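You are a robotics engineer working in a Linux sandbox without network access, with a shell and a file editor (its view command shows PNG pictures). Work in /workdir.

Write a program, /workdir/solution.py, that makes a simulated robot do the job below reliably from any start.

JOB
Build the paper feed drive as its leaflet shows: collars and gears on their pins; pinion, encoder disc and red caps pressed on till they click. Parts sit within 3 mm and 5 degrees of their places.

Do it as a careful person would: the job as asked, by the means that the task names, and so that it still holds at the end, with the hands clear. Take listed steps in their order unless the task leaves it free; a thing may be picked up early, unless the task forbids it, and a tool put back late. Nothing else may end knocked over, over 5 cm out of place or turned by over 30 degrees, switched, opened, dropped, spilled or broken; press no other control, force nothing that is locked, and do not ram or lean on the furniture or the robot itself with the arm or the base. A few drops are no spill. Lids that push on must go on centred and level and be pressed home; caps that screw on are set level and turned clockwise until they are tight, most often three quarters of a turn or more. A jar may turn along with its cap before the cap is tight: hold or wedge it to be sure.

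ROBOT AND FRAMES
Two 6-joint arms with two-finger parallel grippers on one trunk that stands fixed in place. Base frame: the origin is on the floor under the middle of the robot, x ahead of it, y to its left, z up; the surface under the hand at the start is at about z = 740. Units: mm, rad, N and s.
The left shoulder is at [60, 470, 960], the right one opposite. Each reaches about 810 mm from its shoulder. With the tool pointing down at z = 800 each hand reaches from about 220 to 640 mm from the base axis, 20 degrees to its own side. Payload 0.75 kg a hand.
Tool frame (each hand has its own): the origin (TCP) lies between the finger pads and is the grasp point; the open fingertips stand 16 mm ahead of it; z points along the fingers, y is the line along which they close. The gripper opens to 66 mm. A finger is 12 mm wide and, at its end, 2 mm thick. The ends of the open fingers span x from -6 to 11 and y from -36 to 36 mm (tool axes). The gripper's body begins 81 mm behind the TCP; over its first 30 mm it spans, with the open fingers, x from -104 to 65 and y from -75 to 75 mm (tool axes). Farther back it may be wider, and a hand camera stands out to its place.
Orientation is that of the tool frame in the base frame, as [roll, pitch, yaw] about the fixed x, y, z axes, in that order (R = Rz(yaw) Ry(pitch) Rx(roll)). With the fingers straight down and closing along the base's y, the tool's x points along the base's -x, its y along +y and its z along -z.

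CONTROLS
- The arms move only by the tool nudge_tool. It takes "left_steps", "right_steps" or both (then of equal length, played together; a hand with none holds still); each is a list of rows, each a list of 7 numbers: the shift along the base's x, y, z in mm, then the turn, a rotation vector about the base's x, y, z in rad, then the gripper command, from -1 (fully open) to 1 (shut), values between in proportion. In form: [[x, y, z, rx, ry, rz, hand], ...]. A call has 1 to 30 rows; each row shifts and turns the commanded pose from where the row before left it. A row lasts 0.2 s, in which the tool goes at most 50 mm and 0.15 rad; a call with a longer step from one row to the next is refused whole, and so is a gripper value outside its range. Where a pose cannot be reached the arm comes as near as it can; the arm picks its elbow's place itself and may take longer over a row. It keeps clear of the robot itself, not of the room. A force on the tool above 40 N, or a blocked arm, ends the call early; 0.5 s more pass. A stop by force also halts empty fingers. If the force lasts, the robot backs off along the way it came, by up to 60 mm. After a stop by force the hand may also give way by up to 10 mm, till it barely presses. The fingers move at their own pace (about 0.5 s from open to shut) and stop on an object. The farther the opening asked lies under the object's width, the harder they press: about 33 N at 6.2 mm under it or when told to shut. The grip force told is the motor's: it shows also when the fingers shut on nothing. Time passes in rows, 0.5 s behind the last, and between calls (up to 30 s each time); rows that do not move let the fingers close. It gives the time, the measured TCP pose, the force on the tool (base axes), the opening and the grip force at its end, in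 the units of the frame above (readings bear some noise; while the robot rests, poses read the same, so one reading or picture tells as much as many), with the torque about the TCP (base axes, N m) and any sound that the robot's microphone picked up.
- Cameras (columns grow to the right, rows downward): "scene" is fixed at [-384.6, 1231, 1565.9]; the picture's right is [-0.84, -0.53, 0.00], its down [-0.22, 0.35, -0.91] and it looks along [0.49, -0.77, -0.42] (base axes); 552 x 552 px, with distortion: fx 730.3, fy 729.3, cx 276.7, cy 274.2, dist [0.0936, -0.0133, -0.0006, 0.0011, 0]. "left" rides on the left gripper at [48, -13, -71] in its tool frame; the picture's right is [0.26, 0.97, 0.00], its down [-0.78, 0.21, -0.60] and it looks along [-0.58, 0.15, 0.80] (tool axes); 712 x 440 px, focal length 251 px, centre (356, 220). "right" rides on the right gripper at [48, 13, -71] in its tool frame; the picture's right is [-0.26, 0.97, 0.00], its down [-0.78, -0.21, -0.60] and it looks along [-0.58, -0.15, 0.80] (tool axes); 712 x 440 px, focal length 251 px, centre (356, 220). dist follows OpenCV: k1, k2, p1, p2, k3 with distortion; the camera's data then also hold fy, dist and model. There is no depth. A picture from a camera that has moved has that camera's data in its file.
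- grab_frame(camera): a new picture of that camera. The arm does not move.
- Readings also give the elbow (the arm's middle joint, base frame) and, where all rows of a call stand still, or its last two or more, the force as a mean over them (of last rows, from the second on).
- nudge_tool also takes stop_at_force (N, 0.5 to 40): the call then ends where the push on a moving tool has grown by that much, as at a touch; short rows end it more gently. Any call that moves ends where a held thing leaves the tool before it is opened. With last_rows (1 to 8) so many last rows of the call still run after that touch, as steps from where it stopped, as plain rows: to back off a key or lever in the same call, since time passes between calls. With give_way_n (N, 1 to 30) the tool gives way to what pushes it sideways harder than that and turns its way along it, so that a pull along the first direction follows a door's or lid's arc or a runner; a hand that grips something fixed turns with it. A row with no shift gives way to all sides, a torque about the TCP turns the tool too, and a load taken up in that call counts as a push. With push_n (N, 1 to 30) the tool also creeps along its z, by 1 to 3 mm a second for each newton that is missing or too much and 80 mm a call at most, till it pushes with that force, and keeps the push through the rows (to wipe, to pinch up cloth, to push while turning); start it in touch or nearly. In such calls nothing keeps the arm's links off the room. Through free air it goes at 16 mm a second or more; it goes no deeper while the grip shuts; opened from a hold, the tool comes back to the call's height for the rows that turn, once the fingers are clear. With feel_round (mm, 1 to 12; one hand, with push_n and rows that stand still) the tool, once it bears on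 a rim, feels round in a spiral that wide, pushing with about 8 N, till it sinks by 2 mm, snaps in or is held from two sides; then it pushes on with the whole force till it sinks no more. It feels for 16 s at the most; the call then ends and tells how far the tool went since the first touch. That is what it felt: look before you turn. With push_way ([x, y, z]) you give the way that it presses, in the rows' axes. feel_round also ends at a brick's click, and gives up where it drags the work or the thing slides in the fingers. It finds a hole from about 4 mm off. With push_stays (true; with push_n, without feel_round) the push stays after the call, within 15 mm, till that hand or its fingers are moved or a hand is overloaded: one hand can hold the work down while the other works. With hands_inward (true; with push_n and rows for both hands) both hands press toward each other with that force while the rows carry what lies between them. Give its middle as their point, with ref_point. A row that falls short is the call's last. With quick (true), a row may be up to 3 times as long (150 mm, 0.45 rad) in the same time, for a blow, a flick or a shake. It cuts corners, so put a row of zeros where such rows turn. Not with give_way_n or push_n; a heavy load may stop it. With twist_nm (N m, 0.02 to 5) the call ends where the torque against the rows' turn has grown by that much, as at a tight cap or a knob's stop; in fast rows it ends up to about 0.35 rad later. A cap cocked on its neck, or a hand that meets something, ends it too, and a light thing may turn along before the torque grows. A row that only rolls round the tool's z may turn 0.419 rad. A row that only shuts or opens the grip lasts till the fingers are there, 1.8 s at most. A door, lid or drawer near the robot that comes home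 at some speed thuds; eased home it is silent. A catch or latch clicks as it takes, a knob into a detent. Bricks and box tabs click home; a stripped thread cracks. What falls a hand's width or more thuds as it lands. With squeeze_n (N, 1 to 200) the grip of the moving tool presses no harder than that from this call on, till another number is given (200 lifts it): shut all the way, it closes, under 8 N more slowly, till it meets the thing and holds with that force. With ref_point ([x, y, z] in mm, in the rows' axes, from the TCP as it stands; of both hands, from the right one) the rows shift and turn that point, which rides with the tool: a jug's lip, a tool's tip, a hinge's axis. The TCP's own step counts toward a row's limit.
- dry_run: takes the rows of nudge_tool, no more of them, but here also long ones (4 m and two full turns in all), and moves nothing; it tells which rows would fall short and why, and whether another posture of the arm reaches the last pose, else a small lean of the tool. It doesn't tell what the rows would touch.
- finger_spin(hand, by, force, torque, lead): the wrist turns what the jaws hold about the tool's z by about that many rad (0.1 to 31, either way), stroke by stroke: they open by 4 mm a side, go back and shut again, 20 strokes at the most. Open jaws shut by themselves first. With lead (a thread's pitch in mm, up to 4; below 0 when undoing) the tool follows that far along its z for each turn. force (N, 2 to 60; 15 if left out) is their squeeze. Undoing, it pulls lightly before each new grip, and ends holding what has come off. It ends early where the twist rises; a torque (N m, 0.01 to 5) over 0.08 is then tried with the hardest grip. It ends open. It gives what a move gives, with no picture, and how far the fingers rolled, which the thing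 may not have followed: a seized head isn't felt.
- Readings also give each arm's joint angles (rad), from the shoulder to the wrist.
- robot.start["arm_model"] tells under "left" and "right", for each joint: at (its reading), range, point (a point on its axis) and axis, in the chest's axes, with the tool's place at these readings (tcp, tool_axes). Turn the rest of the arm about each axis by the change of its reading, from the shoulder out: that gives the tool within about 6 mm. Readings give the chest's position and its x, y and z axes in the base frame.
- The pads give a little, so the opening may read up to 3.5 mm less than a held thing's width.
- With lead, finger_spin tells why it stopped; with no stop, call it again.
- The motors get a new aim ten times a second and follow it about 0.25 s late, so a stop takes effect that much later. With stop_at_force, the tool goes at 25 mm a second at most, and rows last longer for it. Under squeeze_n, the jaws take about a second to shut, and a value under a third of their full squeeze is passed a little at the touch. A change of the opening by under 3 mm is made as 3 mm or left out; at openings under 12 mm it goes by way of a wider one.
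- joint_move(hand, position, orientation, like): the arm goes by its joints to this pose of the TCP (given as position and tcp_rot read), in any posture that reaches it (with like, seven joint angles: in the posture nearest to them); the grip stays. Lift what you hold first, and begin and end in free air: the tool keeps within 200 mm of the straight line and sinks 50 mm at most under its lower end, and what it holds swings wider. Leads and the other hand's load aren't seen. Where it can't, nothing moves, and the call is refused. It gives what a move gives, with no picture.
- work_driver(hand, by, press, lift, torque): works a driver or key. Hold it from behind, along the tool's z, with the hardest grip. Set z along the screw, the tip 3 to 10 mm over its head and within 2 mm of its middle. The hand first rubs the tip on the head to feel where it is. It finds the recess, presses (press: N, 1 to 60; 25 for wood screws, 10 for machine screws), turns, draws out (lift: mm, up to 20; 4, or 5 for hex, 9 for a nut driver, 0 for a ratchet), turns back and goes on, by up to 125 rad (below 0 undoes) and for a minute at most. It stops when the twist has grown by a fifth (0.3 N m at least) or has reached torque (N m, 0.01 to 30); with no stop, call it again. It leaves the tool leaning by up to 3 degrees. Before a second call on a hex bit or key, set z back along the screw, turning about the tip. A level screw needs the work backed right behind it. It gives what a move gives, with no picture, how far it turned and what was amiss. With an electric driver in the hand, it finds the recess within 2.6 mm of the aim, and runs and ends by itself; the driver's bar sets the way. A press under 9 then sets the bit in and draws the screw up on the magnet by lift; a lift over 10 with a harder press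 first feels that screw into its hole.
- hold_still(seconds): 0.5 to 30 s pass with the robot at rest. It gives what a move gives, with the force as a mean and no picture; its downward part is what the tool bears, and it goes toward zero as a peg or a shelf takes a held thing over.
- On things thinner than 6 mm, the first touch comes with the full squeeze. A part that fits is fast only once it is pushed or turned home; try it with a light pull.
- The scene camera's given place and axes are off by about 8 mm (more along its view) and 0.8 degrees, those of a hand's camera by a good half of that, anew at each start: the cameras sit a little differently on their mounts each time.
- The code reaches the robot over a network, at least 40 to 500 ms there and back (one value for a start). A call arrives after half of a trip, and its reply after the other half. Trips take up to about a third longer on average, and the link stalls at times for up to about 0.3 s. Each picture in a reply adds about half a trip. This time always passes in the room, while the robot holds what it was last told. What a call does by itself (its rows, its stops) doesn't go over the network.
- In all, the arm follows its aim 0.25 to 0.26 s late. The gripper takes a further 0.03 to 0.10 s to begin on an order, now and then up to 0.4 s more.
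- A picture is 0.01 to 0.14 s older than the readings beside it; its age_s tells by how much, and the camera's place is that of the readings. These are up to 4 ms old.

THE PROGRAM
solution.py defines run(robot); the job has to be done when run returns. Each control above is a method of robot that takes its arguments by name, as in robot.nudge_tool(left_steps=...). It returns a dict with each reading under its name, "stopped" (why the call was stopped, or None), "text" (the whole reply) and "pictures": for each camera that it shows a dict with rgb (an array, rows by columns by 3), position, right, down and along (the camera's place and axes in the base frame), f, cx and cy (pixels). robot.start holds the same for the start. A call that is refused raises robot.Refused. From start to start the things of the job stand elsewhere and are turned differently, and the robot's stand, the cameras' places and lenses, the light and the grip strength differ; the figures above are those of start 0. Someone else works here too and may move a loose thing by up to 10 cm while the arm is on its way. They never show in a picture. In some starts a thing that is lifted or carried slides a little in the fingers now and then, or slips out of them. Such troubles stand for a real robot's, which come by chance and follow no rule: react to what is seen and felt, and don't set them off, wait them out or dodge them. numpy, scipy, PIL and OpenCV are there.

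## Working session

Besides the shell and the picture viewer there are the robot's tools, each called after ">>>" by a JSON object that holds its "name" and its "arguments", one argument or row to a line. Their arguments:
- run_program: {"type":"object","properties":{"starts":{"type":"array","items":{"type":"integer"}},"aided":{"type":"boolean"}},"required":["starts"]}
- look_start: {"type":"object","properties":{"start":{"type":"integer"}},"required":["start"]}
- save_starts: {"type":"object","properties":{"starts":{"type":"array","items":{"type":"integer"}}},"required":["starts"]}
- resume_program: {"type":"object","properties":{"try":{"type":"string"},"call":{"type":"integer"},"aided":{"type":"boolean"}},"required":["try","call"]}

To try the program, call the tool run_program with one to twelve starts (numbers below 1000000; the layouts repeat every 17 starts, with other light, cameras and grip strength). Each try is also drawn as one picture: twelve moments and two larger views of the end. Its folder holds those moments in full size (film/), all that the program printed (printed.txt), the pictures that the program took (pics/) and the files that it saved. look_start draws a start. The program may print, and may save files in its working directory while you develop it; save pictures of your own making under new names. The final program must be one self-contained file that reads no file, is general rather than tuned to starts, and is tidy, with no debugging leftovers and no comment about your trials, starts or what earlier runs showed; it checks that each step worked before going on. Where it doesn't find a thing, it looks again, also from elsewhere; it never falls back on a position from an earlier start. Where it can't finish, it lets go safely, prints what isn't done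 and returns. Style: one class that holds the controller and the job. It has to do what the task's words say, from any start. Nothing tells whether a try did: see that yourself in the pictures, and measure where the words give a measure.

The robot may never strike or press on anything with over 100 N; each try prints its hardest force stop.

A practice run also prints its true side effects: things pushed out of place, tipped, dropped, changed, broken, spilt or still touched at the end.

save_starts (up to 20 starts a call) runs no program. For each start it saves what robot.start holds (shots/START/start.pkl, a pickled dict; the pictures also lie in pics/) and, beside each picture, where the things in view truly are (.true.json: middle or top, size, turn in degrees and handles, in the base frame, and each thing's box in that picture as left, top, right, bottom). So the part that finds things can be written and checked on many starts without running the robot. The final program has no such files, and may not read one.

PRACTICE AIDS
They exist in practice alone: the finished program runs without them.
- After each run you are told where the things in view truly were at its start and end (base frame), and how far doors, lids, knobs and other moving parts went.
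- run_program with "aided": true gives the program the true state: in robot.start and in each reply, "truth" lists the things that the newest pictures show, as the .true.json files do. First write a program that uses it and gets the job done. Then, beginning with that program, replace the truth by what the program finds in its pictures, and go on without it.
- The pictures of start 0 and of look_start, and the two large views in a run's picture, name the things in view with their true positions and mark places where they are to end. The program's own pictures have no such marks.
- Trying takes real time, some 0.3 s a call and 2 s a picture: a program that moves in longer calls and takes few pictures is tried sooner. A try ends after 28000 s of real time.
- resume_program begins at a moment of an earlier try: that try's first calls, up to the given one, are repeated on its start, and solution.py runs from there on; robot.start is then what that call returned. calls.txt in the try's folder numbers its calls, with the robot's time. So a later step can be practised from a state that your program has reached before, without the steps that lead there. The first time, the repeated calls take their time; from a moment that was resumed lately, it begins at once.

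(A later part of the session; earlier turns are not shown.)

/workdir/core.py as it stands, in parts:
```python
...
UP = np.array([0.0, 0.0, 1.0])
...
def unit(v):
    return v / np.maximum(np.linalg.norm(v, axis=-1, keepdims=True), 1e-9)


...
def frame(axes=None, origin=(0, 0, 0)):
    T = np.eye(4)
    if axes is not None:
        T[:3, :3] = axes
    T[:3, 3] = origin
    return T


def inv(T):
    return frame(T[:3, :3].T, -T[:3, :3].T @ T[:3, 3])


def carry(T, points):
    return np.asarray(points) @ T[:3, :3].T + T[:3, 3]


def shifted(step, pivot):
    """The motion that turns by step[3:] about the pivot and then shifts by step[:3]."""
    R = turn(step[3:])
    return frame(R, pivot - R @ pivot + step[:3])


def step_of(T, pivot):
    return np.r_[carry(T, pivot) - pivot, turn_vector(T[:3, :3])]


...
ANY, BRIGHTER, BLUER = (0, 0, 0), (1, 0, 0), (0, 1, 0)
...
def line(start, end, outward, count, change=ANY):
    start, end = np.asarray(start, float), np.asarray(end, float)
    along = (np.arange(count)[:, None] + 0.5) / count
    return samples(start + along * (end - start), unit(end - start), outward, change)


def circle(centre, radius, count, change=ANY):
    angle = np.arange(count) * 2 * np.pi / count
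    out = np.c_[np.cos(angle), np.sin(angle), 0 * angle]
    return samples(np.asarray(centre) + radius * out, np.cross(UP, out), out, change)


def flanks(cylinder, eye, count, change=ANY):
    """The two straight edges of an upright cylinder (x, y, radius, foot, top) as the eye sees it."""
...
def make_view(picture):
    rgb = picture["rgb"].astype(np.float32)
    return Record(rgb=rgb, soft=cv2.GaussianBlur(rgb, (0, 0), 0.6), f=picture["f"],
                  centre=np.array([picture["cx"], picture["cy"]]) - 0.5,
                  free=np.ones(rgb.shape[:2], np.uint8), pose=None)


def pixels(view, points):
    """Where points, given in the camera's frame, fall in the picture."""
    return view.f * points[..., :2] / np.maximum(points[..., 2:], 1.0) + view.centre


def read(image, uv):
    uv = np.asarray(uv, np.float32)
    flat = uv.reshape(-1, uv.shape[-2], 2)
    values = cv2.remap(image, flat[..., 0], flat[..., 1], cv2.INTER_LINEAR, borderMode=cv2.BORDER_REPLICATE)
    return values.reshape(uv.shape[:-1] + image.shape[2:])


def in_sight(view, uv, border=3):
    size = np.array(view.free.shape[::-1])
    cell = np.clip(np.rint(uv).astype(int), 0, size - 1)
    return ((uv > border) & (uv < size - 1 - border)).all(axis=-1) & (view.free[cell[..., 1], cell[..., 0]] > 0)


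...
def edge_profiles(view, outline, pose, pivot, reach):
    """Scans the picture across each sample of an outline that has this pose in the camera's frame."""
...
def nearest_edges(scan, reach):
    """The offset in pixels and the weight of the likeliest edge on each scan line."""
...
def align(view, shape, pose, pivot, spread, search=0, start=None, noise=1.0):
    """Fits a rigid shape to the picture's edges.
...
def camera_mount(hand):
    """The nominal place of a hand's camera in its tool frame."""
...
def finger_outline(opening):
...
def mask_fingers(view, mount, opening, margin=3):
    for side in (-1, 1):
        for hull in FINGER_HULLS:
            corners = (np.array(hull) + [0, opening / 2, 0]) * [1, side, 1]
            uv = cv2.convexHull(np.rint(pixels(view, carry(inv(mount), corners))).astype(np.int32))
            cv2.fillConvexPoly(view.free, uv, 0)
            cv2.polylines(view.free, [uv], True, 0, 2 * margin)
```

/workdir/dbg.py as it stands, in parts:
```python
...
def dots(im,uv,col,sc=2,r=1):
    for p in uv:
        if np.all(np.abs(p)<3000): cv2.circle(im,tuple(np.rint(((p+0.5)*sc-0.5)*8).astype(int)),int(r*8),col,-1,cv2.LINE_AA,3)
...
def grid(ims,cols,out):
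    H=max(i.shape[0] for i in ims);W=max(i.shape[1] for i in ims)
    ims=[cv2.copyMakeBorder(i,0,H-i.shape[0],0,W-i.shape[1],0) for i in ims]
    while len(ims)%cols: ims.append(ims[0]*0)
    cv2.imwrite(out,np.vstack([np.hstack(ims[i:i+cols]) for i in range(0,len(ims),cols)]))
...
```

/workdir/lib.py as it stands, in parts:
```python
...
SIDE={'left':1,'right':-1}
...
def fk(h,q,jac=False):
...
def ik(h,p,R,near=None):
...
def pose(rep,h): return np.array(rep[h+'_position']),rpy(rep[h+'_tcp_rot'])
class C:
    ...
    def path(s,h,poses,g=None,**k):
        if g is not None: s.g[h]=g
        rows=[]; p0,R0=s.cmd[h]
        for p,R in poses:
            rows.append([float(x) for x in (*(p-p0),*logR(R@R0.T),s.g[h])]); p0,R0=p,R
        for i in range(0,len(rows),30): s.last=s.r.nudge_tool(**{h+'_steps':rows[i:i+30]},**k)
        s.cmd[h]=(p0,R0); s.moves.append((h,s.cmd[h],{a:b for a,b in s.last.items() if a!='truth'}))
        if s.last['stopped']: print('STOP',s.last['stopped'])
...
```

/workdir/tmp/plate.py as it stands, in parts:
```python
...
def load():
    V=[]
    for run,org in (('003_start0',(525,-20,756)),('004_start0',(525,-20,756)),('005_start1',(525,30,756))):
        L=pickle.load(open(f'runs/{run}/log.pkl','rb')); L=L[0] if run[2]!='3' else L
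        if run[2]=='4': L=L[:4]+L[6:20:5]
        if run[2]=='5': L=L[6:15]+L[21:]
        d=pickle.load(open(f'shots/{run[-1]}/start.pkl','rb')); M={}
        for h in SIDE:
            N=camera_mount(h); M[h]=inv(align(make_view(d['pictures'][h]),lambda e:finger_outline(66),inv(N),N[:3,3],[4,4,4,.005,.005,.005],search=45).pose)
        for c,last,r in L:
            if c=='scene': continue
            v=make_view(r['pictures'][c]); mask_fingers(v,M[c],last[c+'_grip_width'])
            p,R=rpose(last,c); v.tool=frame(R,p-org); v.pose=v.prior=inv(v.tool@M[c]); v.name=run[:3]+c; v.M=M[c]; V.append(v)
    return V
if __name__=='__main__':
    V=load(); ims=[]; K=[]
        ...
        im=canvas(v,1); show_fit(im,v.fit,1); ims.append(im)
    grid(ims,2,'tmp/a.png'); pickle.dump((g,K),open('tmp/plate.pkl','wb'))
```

View /workdir/tmp/a.png

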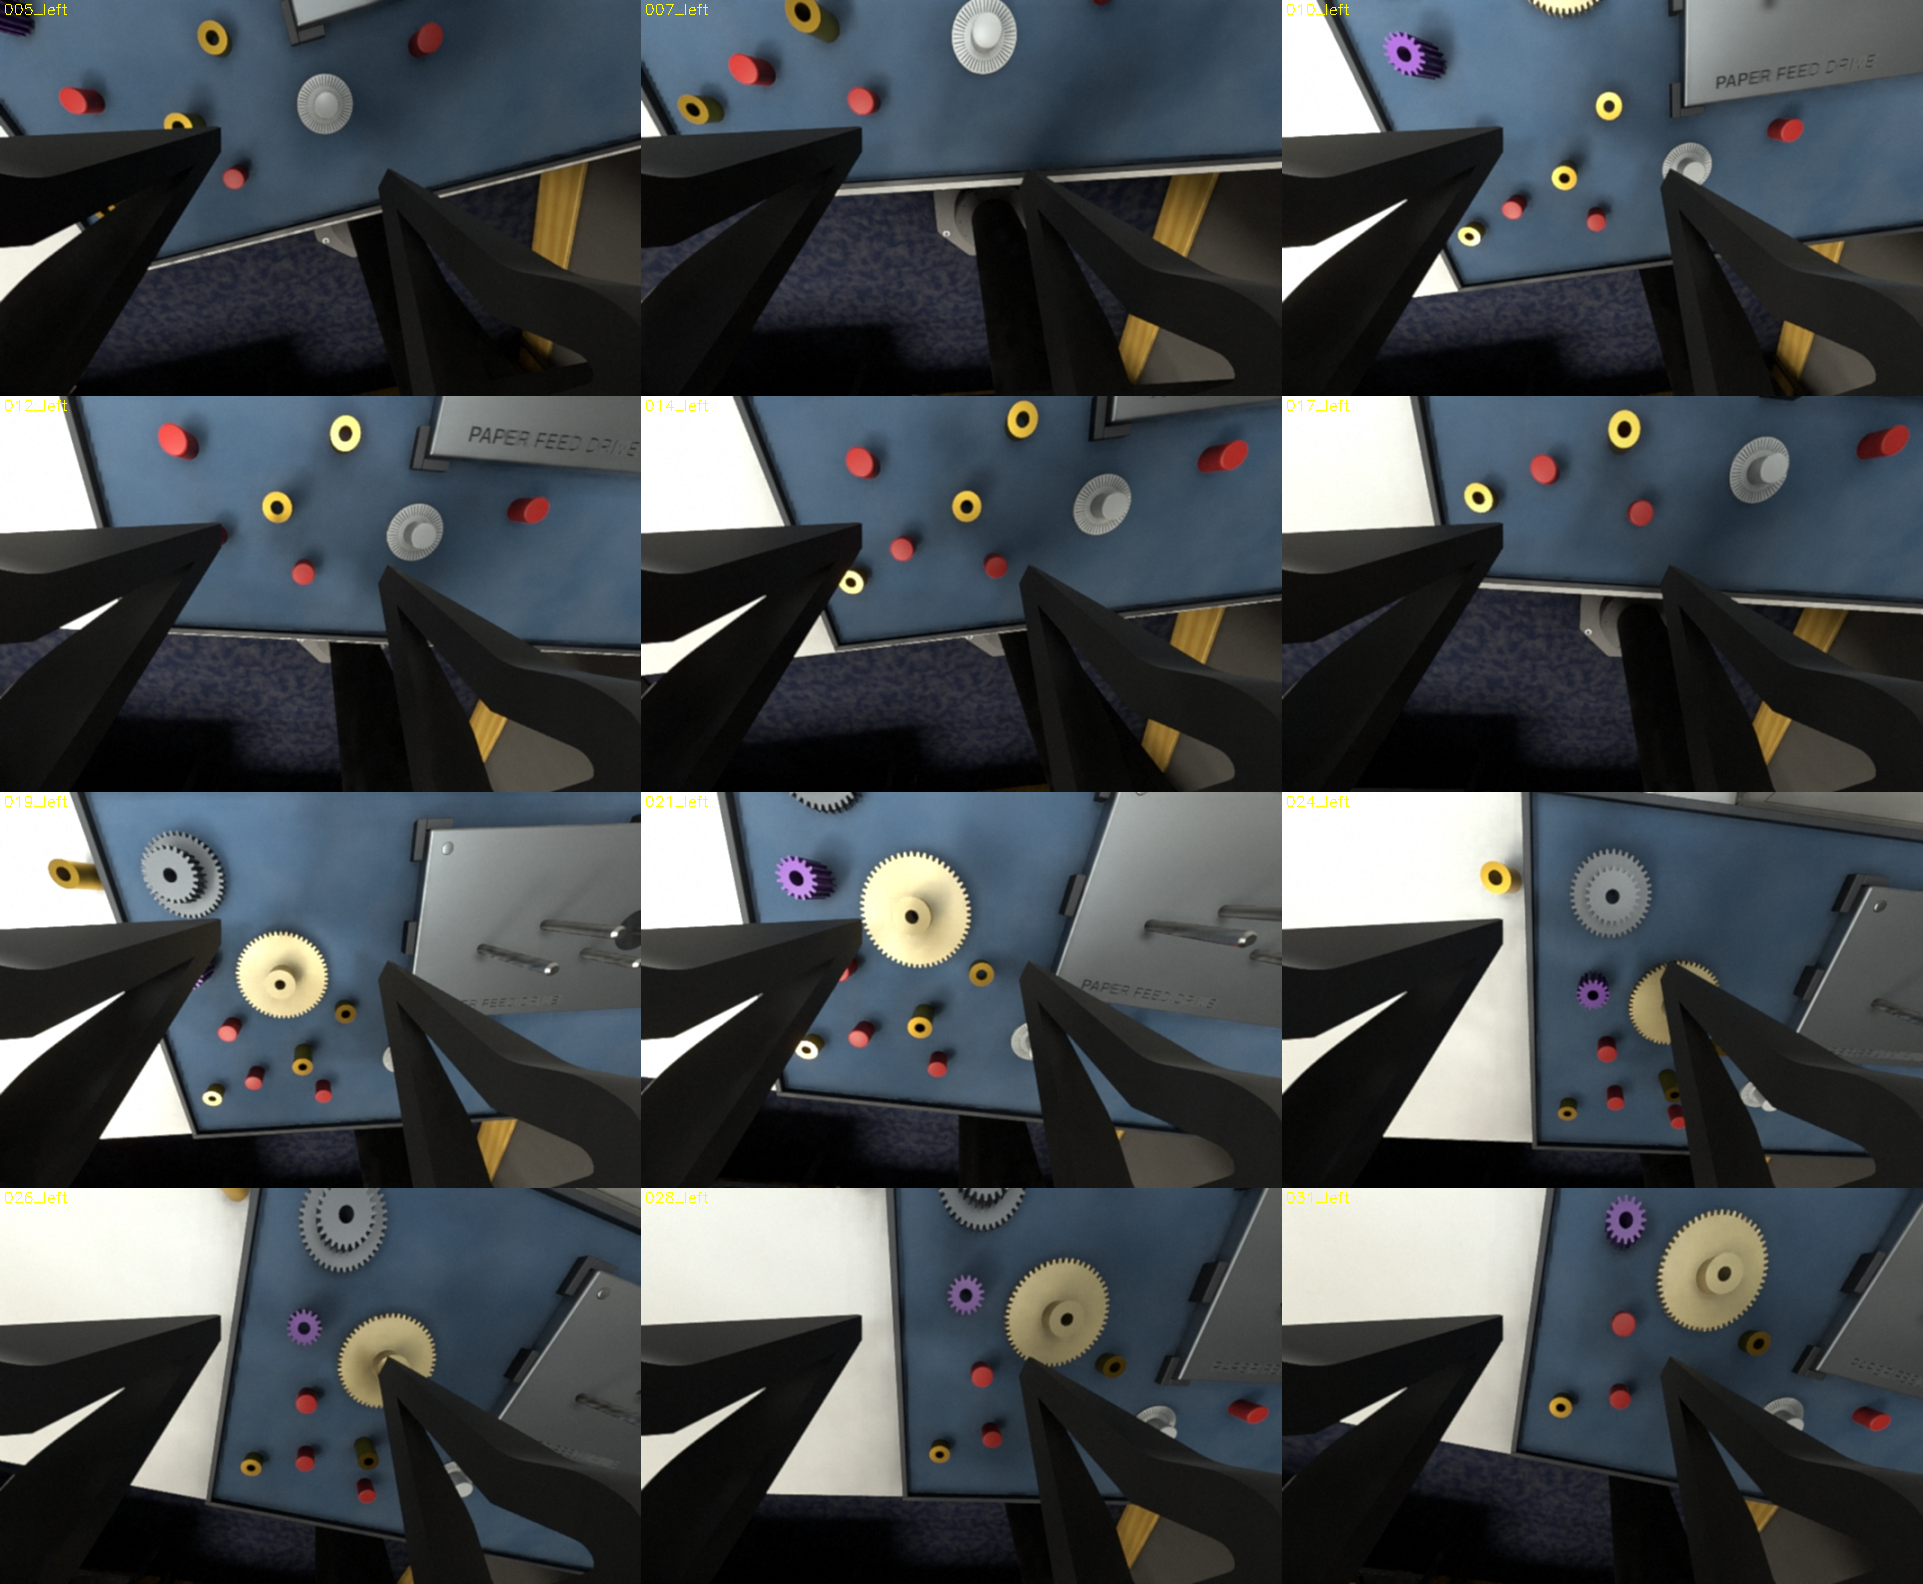

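```bash
cd /workdir && cat > tmp/geo.py <<'EOF'
import sys,json; sys.path.insert(0,'/workdir'); sys.path.insert(0,'/workdir/tmp')
from dbg import *
from lib import pose as rpose
import plate
g0,_=pickle.load(open('tmp/plate.pkl','rb'))
T=json.load(open('shots/0/pics/000_left.true.json'))['things']
org=np.array([525,-20,746.])
# top radius, bore, height
K={'short collar':(6.75,3.2,9),'tall collar':(6.75,3.2,18),'retaining cap':(6.3,0,12),'encoder disc':(6.5,0,14),'cream gear':(8,3.2,18),'green gear':(8,3.2,18),'motor pinion':(0,3.1,18),'grey gear':(0,3.2,18),'orange gear':(0,3.2,18),'white gear':(0,3.2,18),'black gear':(0,3.2,18)}
P={'hx':54.2,'hy':124.45,'pz':8,'px':0,'py':0,'disc':12.4,'pin':2.87,'x0':-163.9,'x1':78.5,'y0':-314,'y1':296}
for i,p in enumerate(g0[10:].reshape(7,3)):
    for a,v in zip('xyh',p): P[f'pin{i}{a}']=v
for k,(r,b,h) in K.items():
    if r: P[k+' r']=r
    if b: P[k+' b']=b
P['enc R']=14; P['enc z']=2
for i,t in enumerate(T): P[f't{i}x'],P[f't{i}y']=np.array(t['centre'][:2])-org[:2]
P['cx'],P['cy']=503-525,187+20
names=list(P); x=np.array([P[n] for n in names],float); x_0=x.copy()
sig=np.array([0.35 if n[0]=='t' and n[1].isdigit() or n in('cx','cy') else 1e-3 if n in('px','py') else 3 for n in names])
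def shape(x,eye,run):
    p=dict(zip(names,x)); o=[]; ok=[]; hx,hy,z=p['hx'],p['hy'],p['pz']
    def add(a,test=None):
        o.append(a); tw=(unit(eye-a[:,:3])*a[:,6:9]).sum(1); ok.append(np.ones(len(a),bool) if test is None else test(tw))
    for s in (-1,1):
        for a,b in ((-hy+22,-16),(16,hy-22)): add(line([s*hx,a,z],[s*hx,b,z],[s,0,0],30,BLUER),lambda t:t<0)
        for a,b in ((-hx+22,-14),(14,hx-22)): add(line([a,s*hy,z],[b,s*hy,z],[0,s,0],8,BLUER),lambda t:t<0)
    add(circle([p['pin3x'],p['pin3y'],z],p['disc'],30,BRIGHTER))
    for i in range(7):
        X,Y,H=(p[f'pin{i}{a}'] for a in 'xyh')
        add(flanks((X,Y,p['pin'],z+1,z+H-1.5),eye,10)); add(circle([X,Y,z+H-0.7],p['pin'],14),lambda t:t<0.25); add(circle([X,Y,z],p['pin'],14),lambda t:t>0.15)
    x0,x1,y0,y1=p['x0'],p['x1'],p['y0'],p['y1']
    for a in [line([x0,y0,0],[x0,y1,0],[1,0,0],100,BLUER),line([x1,y0,0],[x1,y1,0],[-1,0,0],100,BLUER),line([x0,y0,0],[x1,y0,0],[0,1,0],50,BLUER),line([x0,y1,0],[x1,y1,0],[0,-1,0],50,BLUER)]: add(a,lambda t:t>0.02)
    if run!='005':
      for i,t in enumerate(T):
        n=t['name']; X,Y=p[f't{i}x'],p[f't{i}y']; z0=t['foot_top_z'][0]-746; r,b,h=K[n]
        if n=='cream gear' and run=='008': X,Y=p['cx'],p['cy']
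        if r:
            add(circle([X,Y,z0+h],p[n+' r'],24))
            if 'gear' not in n and 'enc' not in n: add(flanks((X,Y,p[n+' r'],z0,z0+h),eye,5)); add(circle([X,Y,z0],p[n+' r'],24),lambda t:t>0.15)
        if b: add(circle([X,Y,z0+h],p[n+' b'],16,(-1,0,0))*np.r_[[1]*6,[-1]*3,[1]*3])
        if 'enc' in n: add(circle([X,Y,p['enc z']],p['enc R'],40,BLUER))
    return np.vstack(o),np.concatenate(ok)
def load():
    V=[]
    for run,o in (('003_start0',org),('004_start0',org),('005_start1',org+[0,50,0]),('008_start0',org)):
        L=pickle.load(open(f'runs/{run}/log.pkl','rb')); L=L[0] if run[2]!='3' else L
        if run[2]=='4': L=L[:4]+L[6:20:5]
        if run[2]=='5': L=L[6:15]+L[21:]
        d=pickle.load(open(f'shots/{run[-1]}/start.pkl','rb')); M={}
        for h in SIDE:
            N=camera_mount(h); M[h]=inv(align(make_view(d['pictures'][h]),lambda e:finger_outline(66),inv(N),N[:3,3],[4,4,4,.005,.005,.005],search=45).pose)
        for c,last,r in L:
            if c=='scene': continue
            v=make_view(r['pictures'][c]); mask_fingers(v,M[c],last[c+'_grip_width'])
            p,R=rpose(last,c); v.tool=frame(R,p-o); v.pose=v.prior=inv(v.tool@M[c]); v.name=run[:3]+c; v.run=run[:3]; v.M=M[c]; V.append(v)
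    return V
if __name__=='__main__':
    V=load(); W=[]
    for i,v in enumerate(V):
        def sh(e):
            o,ok=shape(x,e,v.run); return o[ok]
        f=align(v,sh,v.prior,v.tool[:3,3],[8,8,8,.03,.03,.03],search=40); v.pose=f.pose
        d=step_of(inv(f.pose)@v.prior,v.tool[:3,3]); print(i,v.name,f.count,round(f.support,2),d[:3],np.degrees(d[3:]))
        if f.support>0.45 and f.count>150: W.append(v)
    n=len(x); S=np.array([8,8,8,.03,.03,.03])
    for it,reach in enumerate((5,4,3,2,2,1.5,1.5)):
        H=np.zeros((n+6*len(W),)*2); b=np.zeros(len(H)); E=[]
        for c,v in enumerate(W):
            eye=inv(v.pose)[:3,3]; o,ok=shape(x,eye,v.run); ix=np.r_[0:n,n+6*c:n+6*c+6]
            sc=edge_profiles(v,o[ok],v.pose,v.tool[:3,3],np.ceil(reach)+1); off,st=nearest_edges(sc,reach)
            Jg=np.array([((pixels(v,carry(v.pose,shape(x+0.01*e,eye,v.run)[0][ok][sc.index,:3]))-sc.uv)*sc.normal).sum(1)/0.01 for e in np.eye(n)]).T
            J=np.c_[Jg,sc.slope]; w=st/(1+(off/(reach/2.5))**2)**2*4
            H[np.ix_(ix,ix)]+=J.T@(w[:,None]*J); b[ix]+=J.T@(w*off); E+=list(off[st>0.5])
            k=ix[n:]; H[k,k]+=S**-2; v.fit=Record(count=1,scan=sc,agree=st*(np.abs(off)<1))
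        H[range(n),range(n)]+=sig**-2; b[:n]-=(x-x_0)*sig**-2
        s=np.linalg.solve(H,b); x=x+s[:n]
        for c,v in enumerate(W): v.pose=v.pose@shifted(s[n+6*c:n+6*c+6],v.tool[:3,3])
    print(len(W),np.median(np.abs(E)))
    print({k:round(float(a),2) for k,a,s in zip(names,x,sig) if s>1}); print((x-x_0)[sig==0.35])
    pickle.dump((dict(zip(names,x)),W),open('tmp/geo.pkl','wb'))
EOF
time python3 tmp/geo.py
```

```text
0 003left 668 0.76 [ 2.73  1.29 -5.84] [ 0.71  0.91 -1.61]
1 003left 681 0.65 [ 4.28  2.91 -5.03] [ 1.04  0.75 -1.65]
2 003left 300 0.66 [ 7.69  2.59 -3.78] [ 1.22  2.4  -1.25]
3 003left 253 0.59 [ 7.46  2.7  -3.95] [ 1.18  2.59 -1.2 ]
4 003left 410 0.62 [ 4.19  2.17 -5.22] [ 1.03  0.37 -1.09]
5 003left 392 0.66 [ 3.49  3.09 -5.82] [ 0.81  0.42 -1.19]
6 003left 374 0.68 [ 3.58  2.44 -6.23] [ 0.76  1.46 -1.54]
7 003right 309 0.73 [ 3.59 -4.98 -4.53] [-1.96 -0.49 -1.53]
8 003right 494 0.69 [ 6.7  -0.22 -3.71] [-1.66  0.43 -1.48]
9 003right 148 0.56 [ 4.62 -1.44 -1.62] [-2.68  0.51 -2.22]
10 003right 146 0.56 [ 5.75  4.02 -4.61] [-2.35  0.85 -1.95]
11 003right 254 0.53 [ 4.76  1.88 -4.99] [-1.43  0.62 -1.62]
12 003right 232 0.49 [ 2.56 -4.08 -2.31] [-0.96  0.39 -1.15]
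13 003right 373 0.55 [ 2.65  0.82 -6.67] [-1.71  2.28 -1.31]
14 004left 937 0.66 [ 1.19  2.86 -5.38] [ 1.53  0.81 -1.24]
15 004left 818 0.69 [ 2.27  3.61 -6.02] [ 1.28  0.97 -1.12]
16 004left 657 0.65 [ 1.59  4.37 -6.  ] [ 1.34  1.01 -1.04]
17 004left 737 0.67 [ 1.56  4.32 -6.51] [ 1.37  1.12 -1.05]
18 004left 836 0.7 [ 2.1   4.41 -6.64] [ 1.5   1.09 -1.  ]
19 005right 488 0.73 [-3.51 10.83 11.3 ] [-2.01 -0.1   2.51]
20 005right 523 0.7 [-1.26  8.33 -3.53] [-1.72 -1.37  3.46]
21 005left 469 0.75 [ 1.84  3.07 -4.9 ] [-0.9   1.1   0.67]
22 005left 365 0.79 [-0.01  1.84 -3.38] [-1.03  1.09  0.47]
23 005left 304 0.68 [ 1.77  1.98 -4.22] [-0.86  1.08  0.42]
24 005left 384 0.79 [ 1.99  1.82 -4.07] [-0.86  1.15  0.39]
25 005left 297 0.76 [ 1.99  2.87 -4.91] [-1.09  1.5   0.36]
26 005left 301 0.76 [ 1.92  3.04 -4.93] [-1.07  1.44  0.43]
27 005right 540 0.8 [ 2.12  2.91 -5.86] [-2.16 -1.12  2.86]
28 005right 168 0.41 [  8.01  13.11 -13.24] [0.17 0.42 4.53]
29 005right 166 0.47 [7.5  4.85 0.05] [-0.6   2.25  3.98]
30 005right 84 0.76 [ 1.47 -1.02 -4.78] [-2.98 -0.13  2.9 ]
31 005right 102 0.75 [ 1.51  0.81 -5.23] [-2.92 -0.15  2.89]
32 005right 114 0.84 [ 1.92  3.97 -6.49] [-2.7  -0.24  2.93]
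33 005right 117 0.84 [ 2.02  4.16 -6.49] [-2.71 -0.14  2.91]
34 005right 407 0.77 [ 0.31  4.42 -6.01] [-2.17 -1.24  2.99]
35 005right 51 0.59 [ 4.05  0.59 -3.4 ] [-0.3   1.25  1.59]
36 005right 461 0.79 [-0.01  3.77 -4.42] [-2.17 -1.06  2.74]
37 005right 384 0.67 [-1.04  1.38 -4.4 ] [-1.75 -1.1   2.62]
38 005right 294 0.72 [-0.46  3.71 -4.54] [-2.08 -1.2   2.44]
39 005right 383 0.71 [-0.24  2.06 -5.16] [-1.55 -1.5   2.59]
40 008left 290 0.58 [-0.61  3.54 -7.02] [ 1.64 -0.9  -1.27]
41 008left 305 0.69 [ 1.    3.55 -4.9 ] [ 1.62  0.24 -0.88]
42 008left 427 0.58 [ 0.22  2.17 -5.69] [ 2.09  0.74 -1.2 ]
43 008left 305 0.56 [-0.79  3.34 -6.2 ] [ 1.67 -1.04 -1.1 ]
44 008left 382 0.62 [ 0.43  2.28 -5.11] [ 2.07  0.43 -1.06]
45 008left 301 0.67 [ 1.6   2.67 -4.94] [ 2.18  1.25 -0.87]
46 008left 678 0.67 [ 0.2   2.29 -5.34] [ 1.43  1.19 -1.28]
47 008left 480 0.66 [ 0.17  3.05 -4.61] [ 1.35  1.09 -1.12]
48 008left 434 0.72 [-0.02  2.08 -5.14] [ 1.32  1.57 -1.22]
49 008left 393 0.73 [-0.03  2.99 -5.89] [ 0.67  1.85 -1.  ]
50 008left 364 0.7 [ 0.01  2.86 -5.54] [ 0.62  1.29 -1.07]
51 008left 354 0.68 [ 0.39  3.1  -4.74] [ 0.98  1.21 -0.94]
52 008left 332 0.62 [-1.47  3.06 -6.55] [ 0.99 -1.33 -1.02]
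53 008left 297 0.62 [-0.05  3.41 -6.1 ] [ 1.3  -0.51 -0.93]
54 008right 61 0.72 [ 0.57 -1.74 -8.37] [-0.46 -1.06 -1.27]
55 008right 77 0.87 [ 2.35 -1.85 -4.44] [-0.76 -1.08 -1.02]
56 008right 83 0.8 [ 0.27 -1.35 -7.36] [-0.54 -1.42 -1.02]
57 008right 39 0.6 [ 1.57 -7.39 -0.43] [ 2.97 -0.62  1.06]
58 008right 86 0.78 [ 1.39 -0.68 -5.56] [-1.22  0.62 -1.13]
59 008right 65 0.86 [ 1.53 -1.8  -4.29] [-0.61 -0.52 -1.12]
60 008right 203 0.61 [ 1.01 -1.09 -7.2 ] [ 0.31  0.77 -1.02]
61 008right 163 0.57 [ 2.06  0.07 -5.62] [-1.01  0.44 -1.32]
48 0.2472834289073944
{'hx': 54.2, 'hy': 124.4, 'pz': 9.22, 'disc': 12.41, 'pin': 2.89, 'x0': -165.07, 'x1': 79.81, 'y0': -315.96, 'y1': 296.97, 'pin0x': -7.24, 'pin0y': 84.64, 'pin0h': 44.01, 'pin1x': 5.52, 'pin1y': 49.33, 'pin1h': 35.39, 'pin2x': -12.75, 'pin2y': 17.72, 'pin2h': 22.45, 'pin3x': 0.07, 'pin3y': -10.05, 'pin3h': 26.44, 'pin4x': -11.14, 'pin4y': -34.03, 'pin4h': 26.66, 'pin5x': 3.11, 'pin5y': -58.74, 'pin5h': 35.59, 'pin6x': -9.36, 'pin6y': -93.07, 'pin6h': 44.72, 'short collar r': 7.07, 'short collar b': 2.94, 'tall collar r': 7.0, 'tall collar b': 3.0, 'retaining cap r': 6.23, 'encoder disc r': 6.68, 'cream gear r': 9.02, 'cream gear b': 3.08, 'green gear r': 9.05, 'green gear b': 3.25, 'motor pinion b': 3.02, 'grey gear b': 3.11, 'orange gear b': 2.95, 'white gear b': 3.0, 'black gear b': 3.12, 'enc R': 16.24, 'enc z': 1.95}
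[-0.54 -0.02 -0.27 -0.19  0.29  0.12  0.2   0.11  0.08  0.4  -0.28 -0.01  0.23 -0.06  0.42  0.02 -0.3  -0.37  0.35  0.11  0.36  0.04  0.34  0.34 -0.29 -0.16  0.38  0.13
  0.31  0.1   0.46  0.22 -0.05  0.49]
real	2m28.593s
user	2m52.482s
sys	0m1.751s
```

```bash
cd /workdir && cat > tmp/rect.py <<'EOF'
import sys,json; sys.path.insert(0,'/workdir'); sys.path.insert(0,'/workdir/tmp')
from dbg import *
import geo
P,W=pickle.load(open('tmp/geo.pkl','rb'))
x=np.array([P[n] for n in geo.names]); ims=[]
V=geo.load()
V=[v for v in V if v.run in('008','003')]
for v in V:
    def sh(e):
        o,ok=geo.shape(x,e,v.run); return o[ok]
    v.pose=align(v,sh,v.prior,v.tool[:3,3],[8,8,8,.03,.03,.03],search=40).pose
for i,t in enumerate(geo.T):
    if not any(k in t['name'] for k in('gear','pinion','enc')): continue
    c=[]
    for v in V:
        X,Y=(P['cx'],P['cy']) if 'cream' in t['name'] and v.run=='008' else (P[f't{i}x'],P[f't{i}y'])
        uv=pixels(v,carry(v.pose,circle([X,Y,8],t['size'][0]/2,16)[:,:3]))
        if in_sight(v,uv).all():
            e=inv(v.pose)[:3,3]-[X,Y,10]; c.append((np.linalg.norm(e),np.degrees(np.arctan2(np.hypot(*e[:2]),e[2])),v,X,Y))
    a=min(c,key=lambda k:k[0]+3*k[1]); b=min(c,key=lambda k:k[0]-4*k[1])
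    for d,an,v,X,Y in (a,b):
        e=inv(v.pose)[:3,3]-[X,Y,0]; u=unit(np.r_[e[:2],0]); w=np.cross(UP,u)
        s=np.arange(-30,30,1/6.); top=t['size'][2]
        G=np.array([X,Y,top])+s[:,None,None]*u+s[None,:,None]*w
        im=read(v.rgb,pixels(v,carry(v.pose,G))); im=np.ascontiguousarray((255*(im[:,:,::-1]/255)**0.55).astype(np.uint8))
        for k in range(-30,30,5): cv2.line(im,((k+30)*6,176),((k+30)*6,184),(0,255,255),1)
        for z in (0,4,8,12):
            q=np.array([X,Y,z])+circle([0,0,0],t['size'][0]/2,40)[:,:3]; E=inv(v.pose)[:3,3]; q=E+(q-E)*(E[2]-top)/(E[2]-z)-[X,Y,top]
            if z in(0,8): dots(im,np.c_[(q@w+30)*6,(q@u+30)*6],(0,0,255) if z==0 else (0,255,0),1)
        cv2.putText(im,f"{t['name']} {d:.0f} {an:.0f}",(3,14),0,0.5,(0,255,255),1); ims.append(im)
grid(ims,4,'tmp/a.png')
EOF
python3 tmp/rect.py
```

```text
(no output)
```

View /workdir/tmp/a.png

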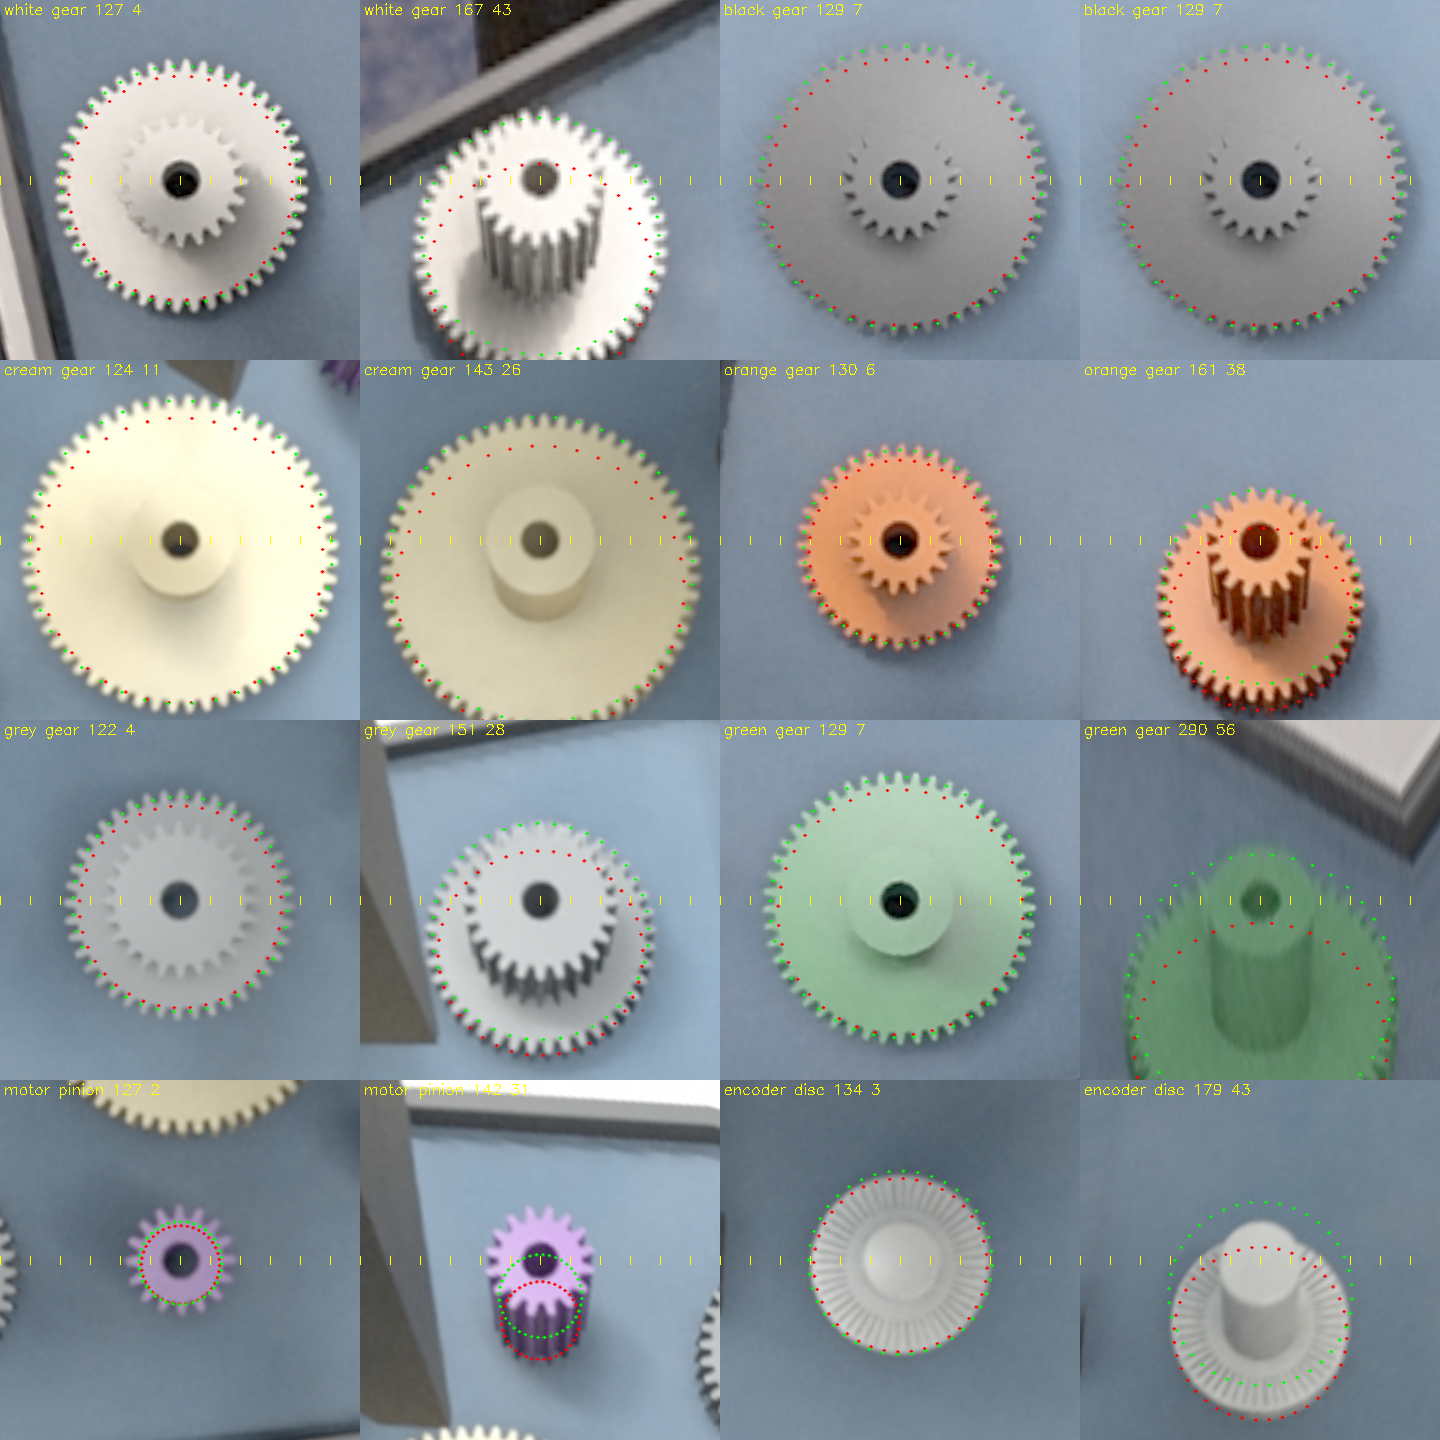

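```bash
cd /workdir
cat > tmp/off.py <<'EOF'
import sys,json; sys.path.insert(0,'/workdir'); sys.path.insert(0,'/workdir/tmp')
from dbg import *
from lib import *
import geo
P,W=pickle.load(open('tmp/geo.pkl','rb'))
for grp in (('003','004','008'),('005',)):
  for h in SIDE:
    V=[v for v in W if v.run in grp and v.name.endswith(h)]
    o=geo.org+([0,50,0] if grp[0]=='005' else 0); A=[];B=[]
    for v in V:
        q=ik(h,v.tool[:3,3]+o,v.tool[:3,:3]); _,_,J=fk(h,q,True)
        d=step_of(inv(v.pose)@v.prior,v.tool[:3,3]); v.q=q
        A.append(np.c_[J,np.vstack([np.eye(3),np.zeros((3,3))])]); B.append(d)
    w=np.array([1,1,1,150,150,150]); AA=np.vstack([a*w[:,None] for a in A]); BB=np.concatenate([b*w for b in B])
    x=np.linalg.solve(AA.T@AA+np.diag([1/.03**2]*6+[1/10**2]*3),AA.T@BB); print(grp,h,np.degrees(x[:6]),x[6:])
    for v,a,b in zip(V,A,B):
        r=b-a@x; print(v.run,v.q,r[:3].round(1),np.degrees(r[3:]).round(1),'  q:',np.degrees(np.linalg.solve(a[:,:6],r)).round(1))
EOF
python3 tmp/off.py
```

```text
('003', '004', '008') left [-0.27 -0.28  0.61  0.49  0.87 -1.96] [ 4.97 -2.35 -2.77]
003 [ 0.88  0.68  1.07 -0.    1.4   0.88] [ 0.5 -0.7 -1.8] [-0.1 -0.3 -0.1]   q: [ 0.1  0.1  0.2 -0.2 -0.5  0. ]
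003 [ 0.88  0.69  1.17 -0.25  0.95  0.69] [ 1.8 -0.4  0.7] [-0.4  0.1 -0.4]   q: [-0.3  0.1 -0.2  0.6 -0.2 -0.9]
003 [ 0.76  0.69  1.2  -0.31  0.8   0.62] [ 4.3 -0.4  2. ] [-0.3  1.1 -0.2]   q: [-0.7  0.8 -2.2  2.4  1.5 -2.4]
003 [ 0.74  0.76  1.2  -0.33  0.7   0.63] [ 4.4 -0.7  2.2] [-0.3  1.6 -0.2]   q: [-0.7  0.9 -2.7  3.4  2.2 -3.3]
003 [ 0.81  0.87  1.02 -0.25  0.7   0.45] [ 1.1 -1.2  1.5] [-0.5 -0.1 -0.1]   q: [-0.1  0.  -0.2  0.5 -0.2 -0.4]
003 [ 0.81  0.85  0.95 -0.22  0.82  0.41] [ 1.4 -0.5  1.3] [-0.4  0.4 -0.2]   q: [-0.3  0.2 -0.8  1.   0.4 -0.9]
003 [ 0.81  0.86  1.02 -0.03  0.85  0.12] [ 0.8 -0.4 -0.1] [-0.3  0.8 -0.1]   q: [-0.3  0.4 -0.9  1.2  0.8 -0.9]
004 [ 0.79  0.61  1.32 -0.16  0.88 -2.75] [-1.6  0.6 -0. ] [ 0.1 -0.4  0. ]   q: [ 0.2 -0.4  0.8 -0.6 -0.5  0.5]
004 [ 0.84  0.89  0.94 -0.22  0.89 -2.69] [-1.4  0.3 -0. ] [-0.  -0.2 -0.1]   q: [ 0.1 -0.5  0.9 -0.3 -0.6  0.3]
004 [ 0.87  0.91  0.91 -0.22  0.9  -2.7 ] [-2.   1.  -0.2] [ 0. -0.  0.]   q: [ 0.1 -0.5  1.1 -0.2 -0.5  0.3]
004 [ 0.84  0.93  0.91 -0.23  0.9  -2.7 ] [-1.9  1.1 -0.6] [ 0. -0.  0.]   q: [ 0.1 -0.5  1.2 -0.2 -0.6  0.3]
004 [ 0.84  0.91  0.91 -0.3   0.91 -2.7 ] [-1.6  1.2 -0.4] [-0.  -0.1  0. ]   q: [ 0.1 -0.6  1.2 -0.3 -0.7  0.4]
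008 [ 0.84  0.53  1.69 -0.17  0.67 -2.67] [-1.2 -0.1 -1. ] [ 0.3 -0.6 -0. ]   q: [ 0.4 -0.   0.4 -1.2 -0.4  1.2]
008 [ 0.92  0.5   1.76 -0.27  0.69 -2.33] [-0.4  0.2  0.4] [-0.1  0.4  0.1]   q: [-0.1 -0.  -0.1  0.7  0.3 -0.6]
008 [ 0.71  0.54  1.67 -0.16  0.68 -2.68] [-1.2 -0.4 -0.8] [ 0.6 -0.6 -0.1]   q: [ 0.5 -0.   0.3 -1.6 -0.2  1.4]
008 [ 0.79  0.51  1.75 -0.28  0.69 -2.32] [-1.3 -0.2 -0.8] [ 0.3 -0.9  0.1]   q: [ 0.5 -0.1  0.6 -1.8 -0.6  2. ]
008 [ 0.72  0.44  1.87 -0.21  0.59 -2.62] [-0.6 -0.2 -0.7] [ 0.3 -0.7  0. ]   q: [ 0.4 -0.   0.4 -1.5 -0.5  1.5]
008 [ 0.81  0.39  1.96 -0.32  0.61 -2.26] [ 0.3 -0.2 -0.3] [0.  0.4 0.1]   q: [-0.1  0.2 -0.3  0.7  0.4 -0.6]
008 [ 0.62  0.69  1.38 -0.15  0.82 -2.7 ] [-1.   0.2 -0.6] [ 0.3 -0.1 -0. ]   q: [ 0.2 -0.   0.2 -0.5 -0.1  0.4]
008 [ 0.69  0.66  1.48 -0.24  0.81 -2.38] [-0.9  0.3 -0.4] [ 0.1 -0.2 -0. ]   q: [ 0.1 -0.1  0.4 -0.3 -0.3  0.4]
008 [ 0.49  0.64  1.52 -0.16  0.75 -2.68] [-0.6  0.4  0. ] [ 0.2 -0.3  0.1]   q: [ 0.1 -0.2  0.4 -0.6 -0.3  0.6]
008 [ 0.56  0.59  1.62 -0.26  0.74 -2.35] [-0.1  0.1 -0.4] [0.4 0.2 0.1]   q: [ 0.1  0.2 -0.3 -0.2  0.5  0.2]
008 [ 0.53  0.51  1.75 -0.18  0.65 -2.65] [-0.1  0.3 -0.1] [ 0.3 -0.3  0.1]   q: [ 0.2 -0.   0.2 -0.8 -0.2  0.8]
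008 [ 0.61  0.46  1.85 -0.29  0.65 -2.3 ] [-0.   0.1  0. ] [ 0.3 -0.1  0.2]   q: [ 0.2  0.1 -0.1 -0.6  0.2  0.7]
008 [ 0.68  0.35  2.03 -0.22  0.53 -2.6 ] [-0.  -0.1 -0.8] [ 0.1 -0.3 -0. ]   q: [ 0.1  0.1  0.2 -0.7 -0.4  0.7]
008 [ 0.78  0.3   2.1  -0.36  0.56 -2.19] [ 1.3 -0.1  1. ] [-0.1  1.2  0. ]   q: [-0.6  0.2 -0.9  2.6  1.  -2.9]
('003', '004', '008') right [ 0.29 -0.67  1.27 -1.86  1.04  2.69] [ 8.64  6.87 -3.32]
003 [ 0.76  0.42  1.46 -0.    1.27  0.75] [-0.8 -0.4 -0.1] [-0.1 -0.4 -0. ]   q: [ 0.2 -0.3  0.5 -0.4 -0.4  0.3]
003 [ 0.83  0.59  1.38 -0.26  0.86  0.67] [1.1 0.7 1.2] [-0.2  0.   0.1]   q: [-0.   0.2 -0.6  0.   0.5 -0.3]
003 [ 0.75  0.8   1.15 -0.27  0.69  0.51] [1.1 1.  1. ] [-0.2  0.5 -0. ]   q: [-0.1  0.4 -1.2  0.7  1.2 -0.7]
003 [ 0.75  0.78  1.08 -0.24  0.82  0.47] [ 0.5  1.1 -0.1] [0.1 0.2 0.2]   q: [-0.   0.3 -0.5  0.5  0.2 -0.5]
003 [ 0.75  0.78  1.19 -0.02  0.77  0.06] [-1.1  1.  -1.2] [-0.3  0.8 -0.1]   q: [ 0.1  0.5 -1.   0.3  1.4  0.1]
008 [ 0.42  0.49  1.77 -0.18  0.63 -2.65] [-0.4 -2.1 -0.5] [ 0.5 -0.5  0. ]   q: [-0.3 -0.4  1.   0.2 -1.3 -0.4]
008 [ 0.5   0.46  1.86 -0.29  0.63 -2.29] [-0.3 -1.3 -0.4] [ 0.  -0.4  0. ]   q: [-0.  -0.2  0.6 -0.6 -0.7  0.5]
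('005',) left [-0.04 -0.04  0.27  1.54 -0.14 -0.12] [ 4.58  3.3  -0.61]
005 [ 0.71  0.61  1.56 -0.42  0.46 -2.5 ] [-0.2  0.1 -0.6] [ 0.1  0.  -0.1]   q: [-0.   0.   0.   0.  -0.  -0.1]
005 [ 0.78  0.83  1.06 -0.1   0.99 -2.83] [-0.8  0.6  0.1] [-0.  0.  0.]   q: [ 0.  -0.2  0.4  0.  -0.2  0. ]
005 [ 0.83  0.83  1.13 -0.31  0.65 -2.62] [ 0.1 -0.3 -0.1] [ 0.  -0.1  0. ]   q: [ 0.1  0.1 -0.1 -0.2  0.1  0.2]
005 [ 0.84  0.7   1.21 -0.3   0.73 -2.63] [ 0.2 -0.3  0.6] [ 0.1 -0.1  0. ]   q: [ 0.1  0.  -0.1 -0.2  0.1  0.1]
005 [ 0.84  0.78  1.25 -0.55  0.71 -2.15] [ 0.5 -0.1  0. ] [-0.2  0.2 -0.1]   q: [-0.1 -0.  -0.1  0.5 -0.2 -0.5]
005 [ 0.84  0.78  1.25 -0.55  0.7  -2.16] [ 0.3 -0.  -0.1] [-0.1  0.1 -0. ]   q: [-0.1  0.  -0.1  0.3 -0.1 -0.3]
('005',) right [ 0.74  2.27 -2.2  -1.72  0.94 -1.49] [-1.75 -2.09  8.07]
005 [ 0.79 -0.1   2.34  1.46  0.17 -1.6 ] [-3.3  0.9  9.5] [-1.   1.7 -1.3]   q: [  1.2  -1.7  -1.6 -28.3  -1.1  30.7]
005 [ 0.39  0.23  1.92  1.13  0.82 -1.75] [-1.2  3.3 -1.8] [-0.6 -0.3  0.1]   q: [ 0.7  0.1 -0.  -0.4 -0.9  0.4]
005 [ 0.7   0.16  1.93 -0.44  0.55 -2.43] [-2.4 -3.1 -6.4] [ 0.3 -0.5  0.3]   q: [-0.2 -0.3  2.  -1.4 -2.3  1.3]
005 [ 0.22  0.08  2.17 -0.5   0.39 -2.39] [ 2.3 -0.2  1.1] [1.8 2.3 1.3]   q: [ -1.8   0.3  -1.9  12.1   1.1 -13.2]
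005 [ 0.65  0.54  1.7  -0.5   0.41 -2.39] [-1.4 -1.  -3.3] [ 0.3 -0.8  0.3]   q: [ 0.  -0.1  1.4 -2.6 -1.9  2.4]
005 [ 0.8   0.73  1.34 -0.42  0.58 -2.45] [ 0.5 -0.7 -0.8] [ 0.4 -0.5  0.3]   q: [-0.1 -0.2  0.8 -0.6 -1.2  0.4]
005 [ 0.83  0.95  0.83 -0.11  1.11 -2.78] [1.5 0.2 0.7] [ 0.4 -0.4  0.3]   q: [-0.1 -0.3  0.5  0.1 -0.8 -0.3]
005 [ 0.88  0.95  0.91 -0.3   0.76 -2.6 ] [2.2 1.2 0.9] [ 0.3 -0.5  0.1]   q: [-0.1  0.2 -0.3 -0.2 -0.4 -0. ]
005 [ 0.92  0.89  0.87 -0.3   0.9  -2.6 ] [ 1.8 -0.7  0.2] [ 0.8 -0.5  0.4]   q: [-0.3 -0.7  1.6  0.  -1.9 -0.2]
```

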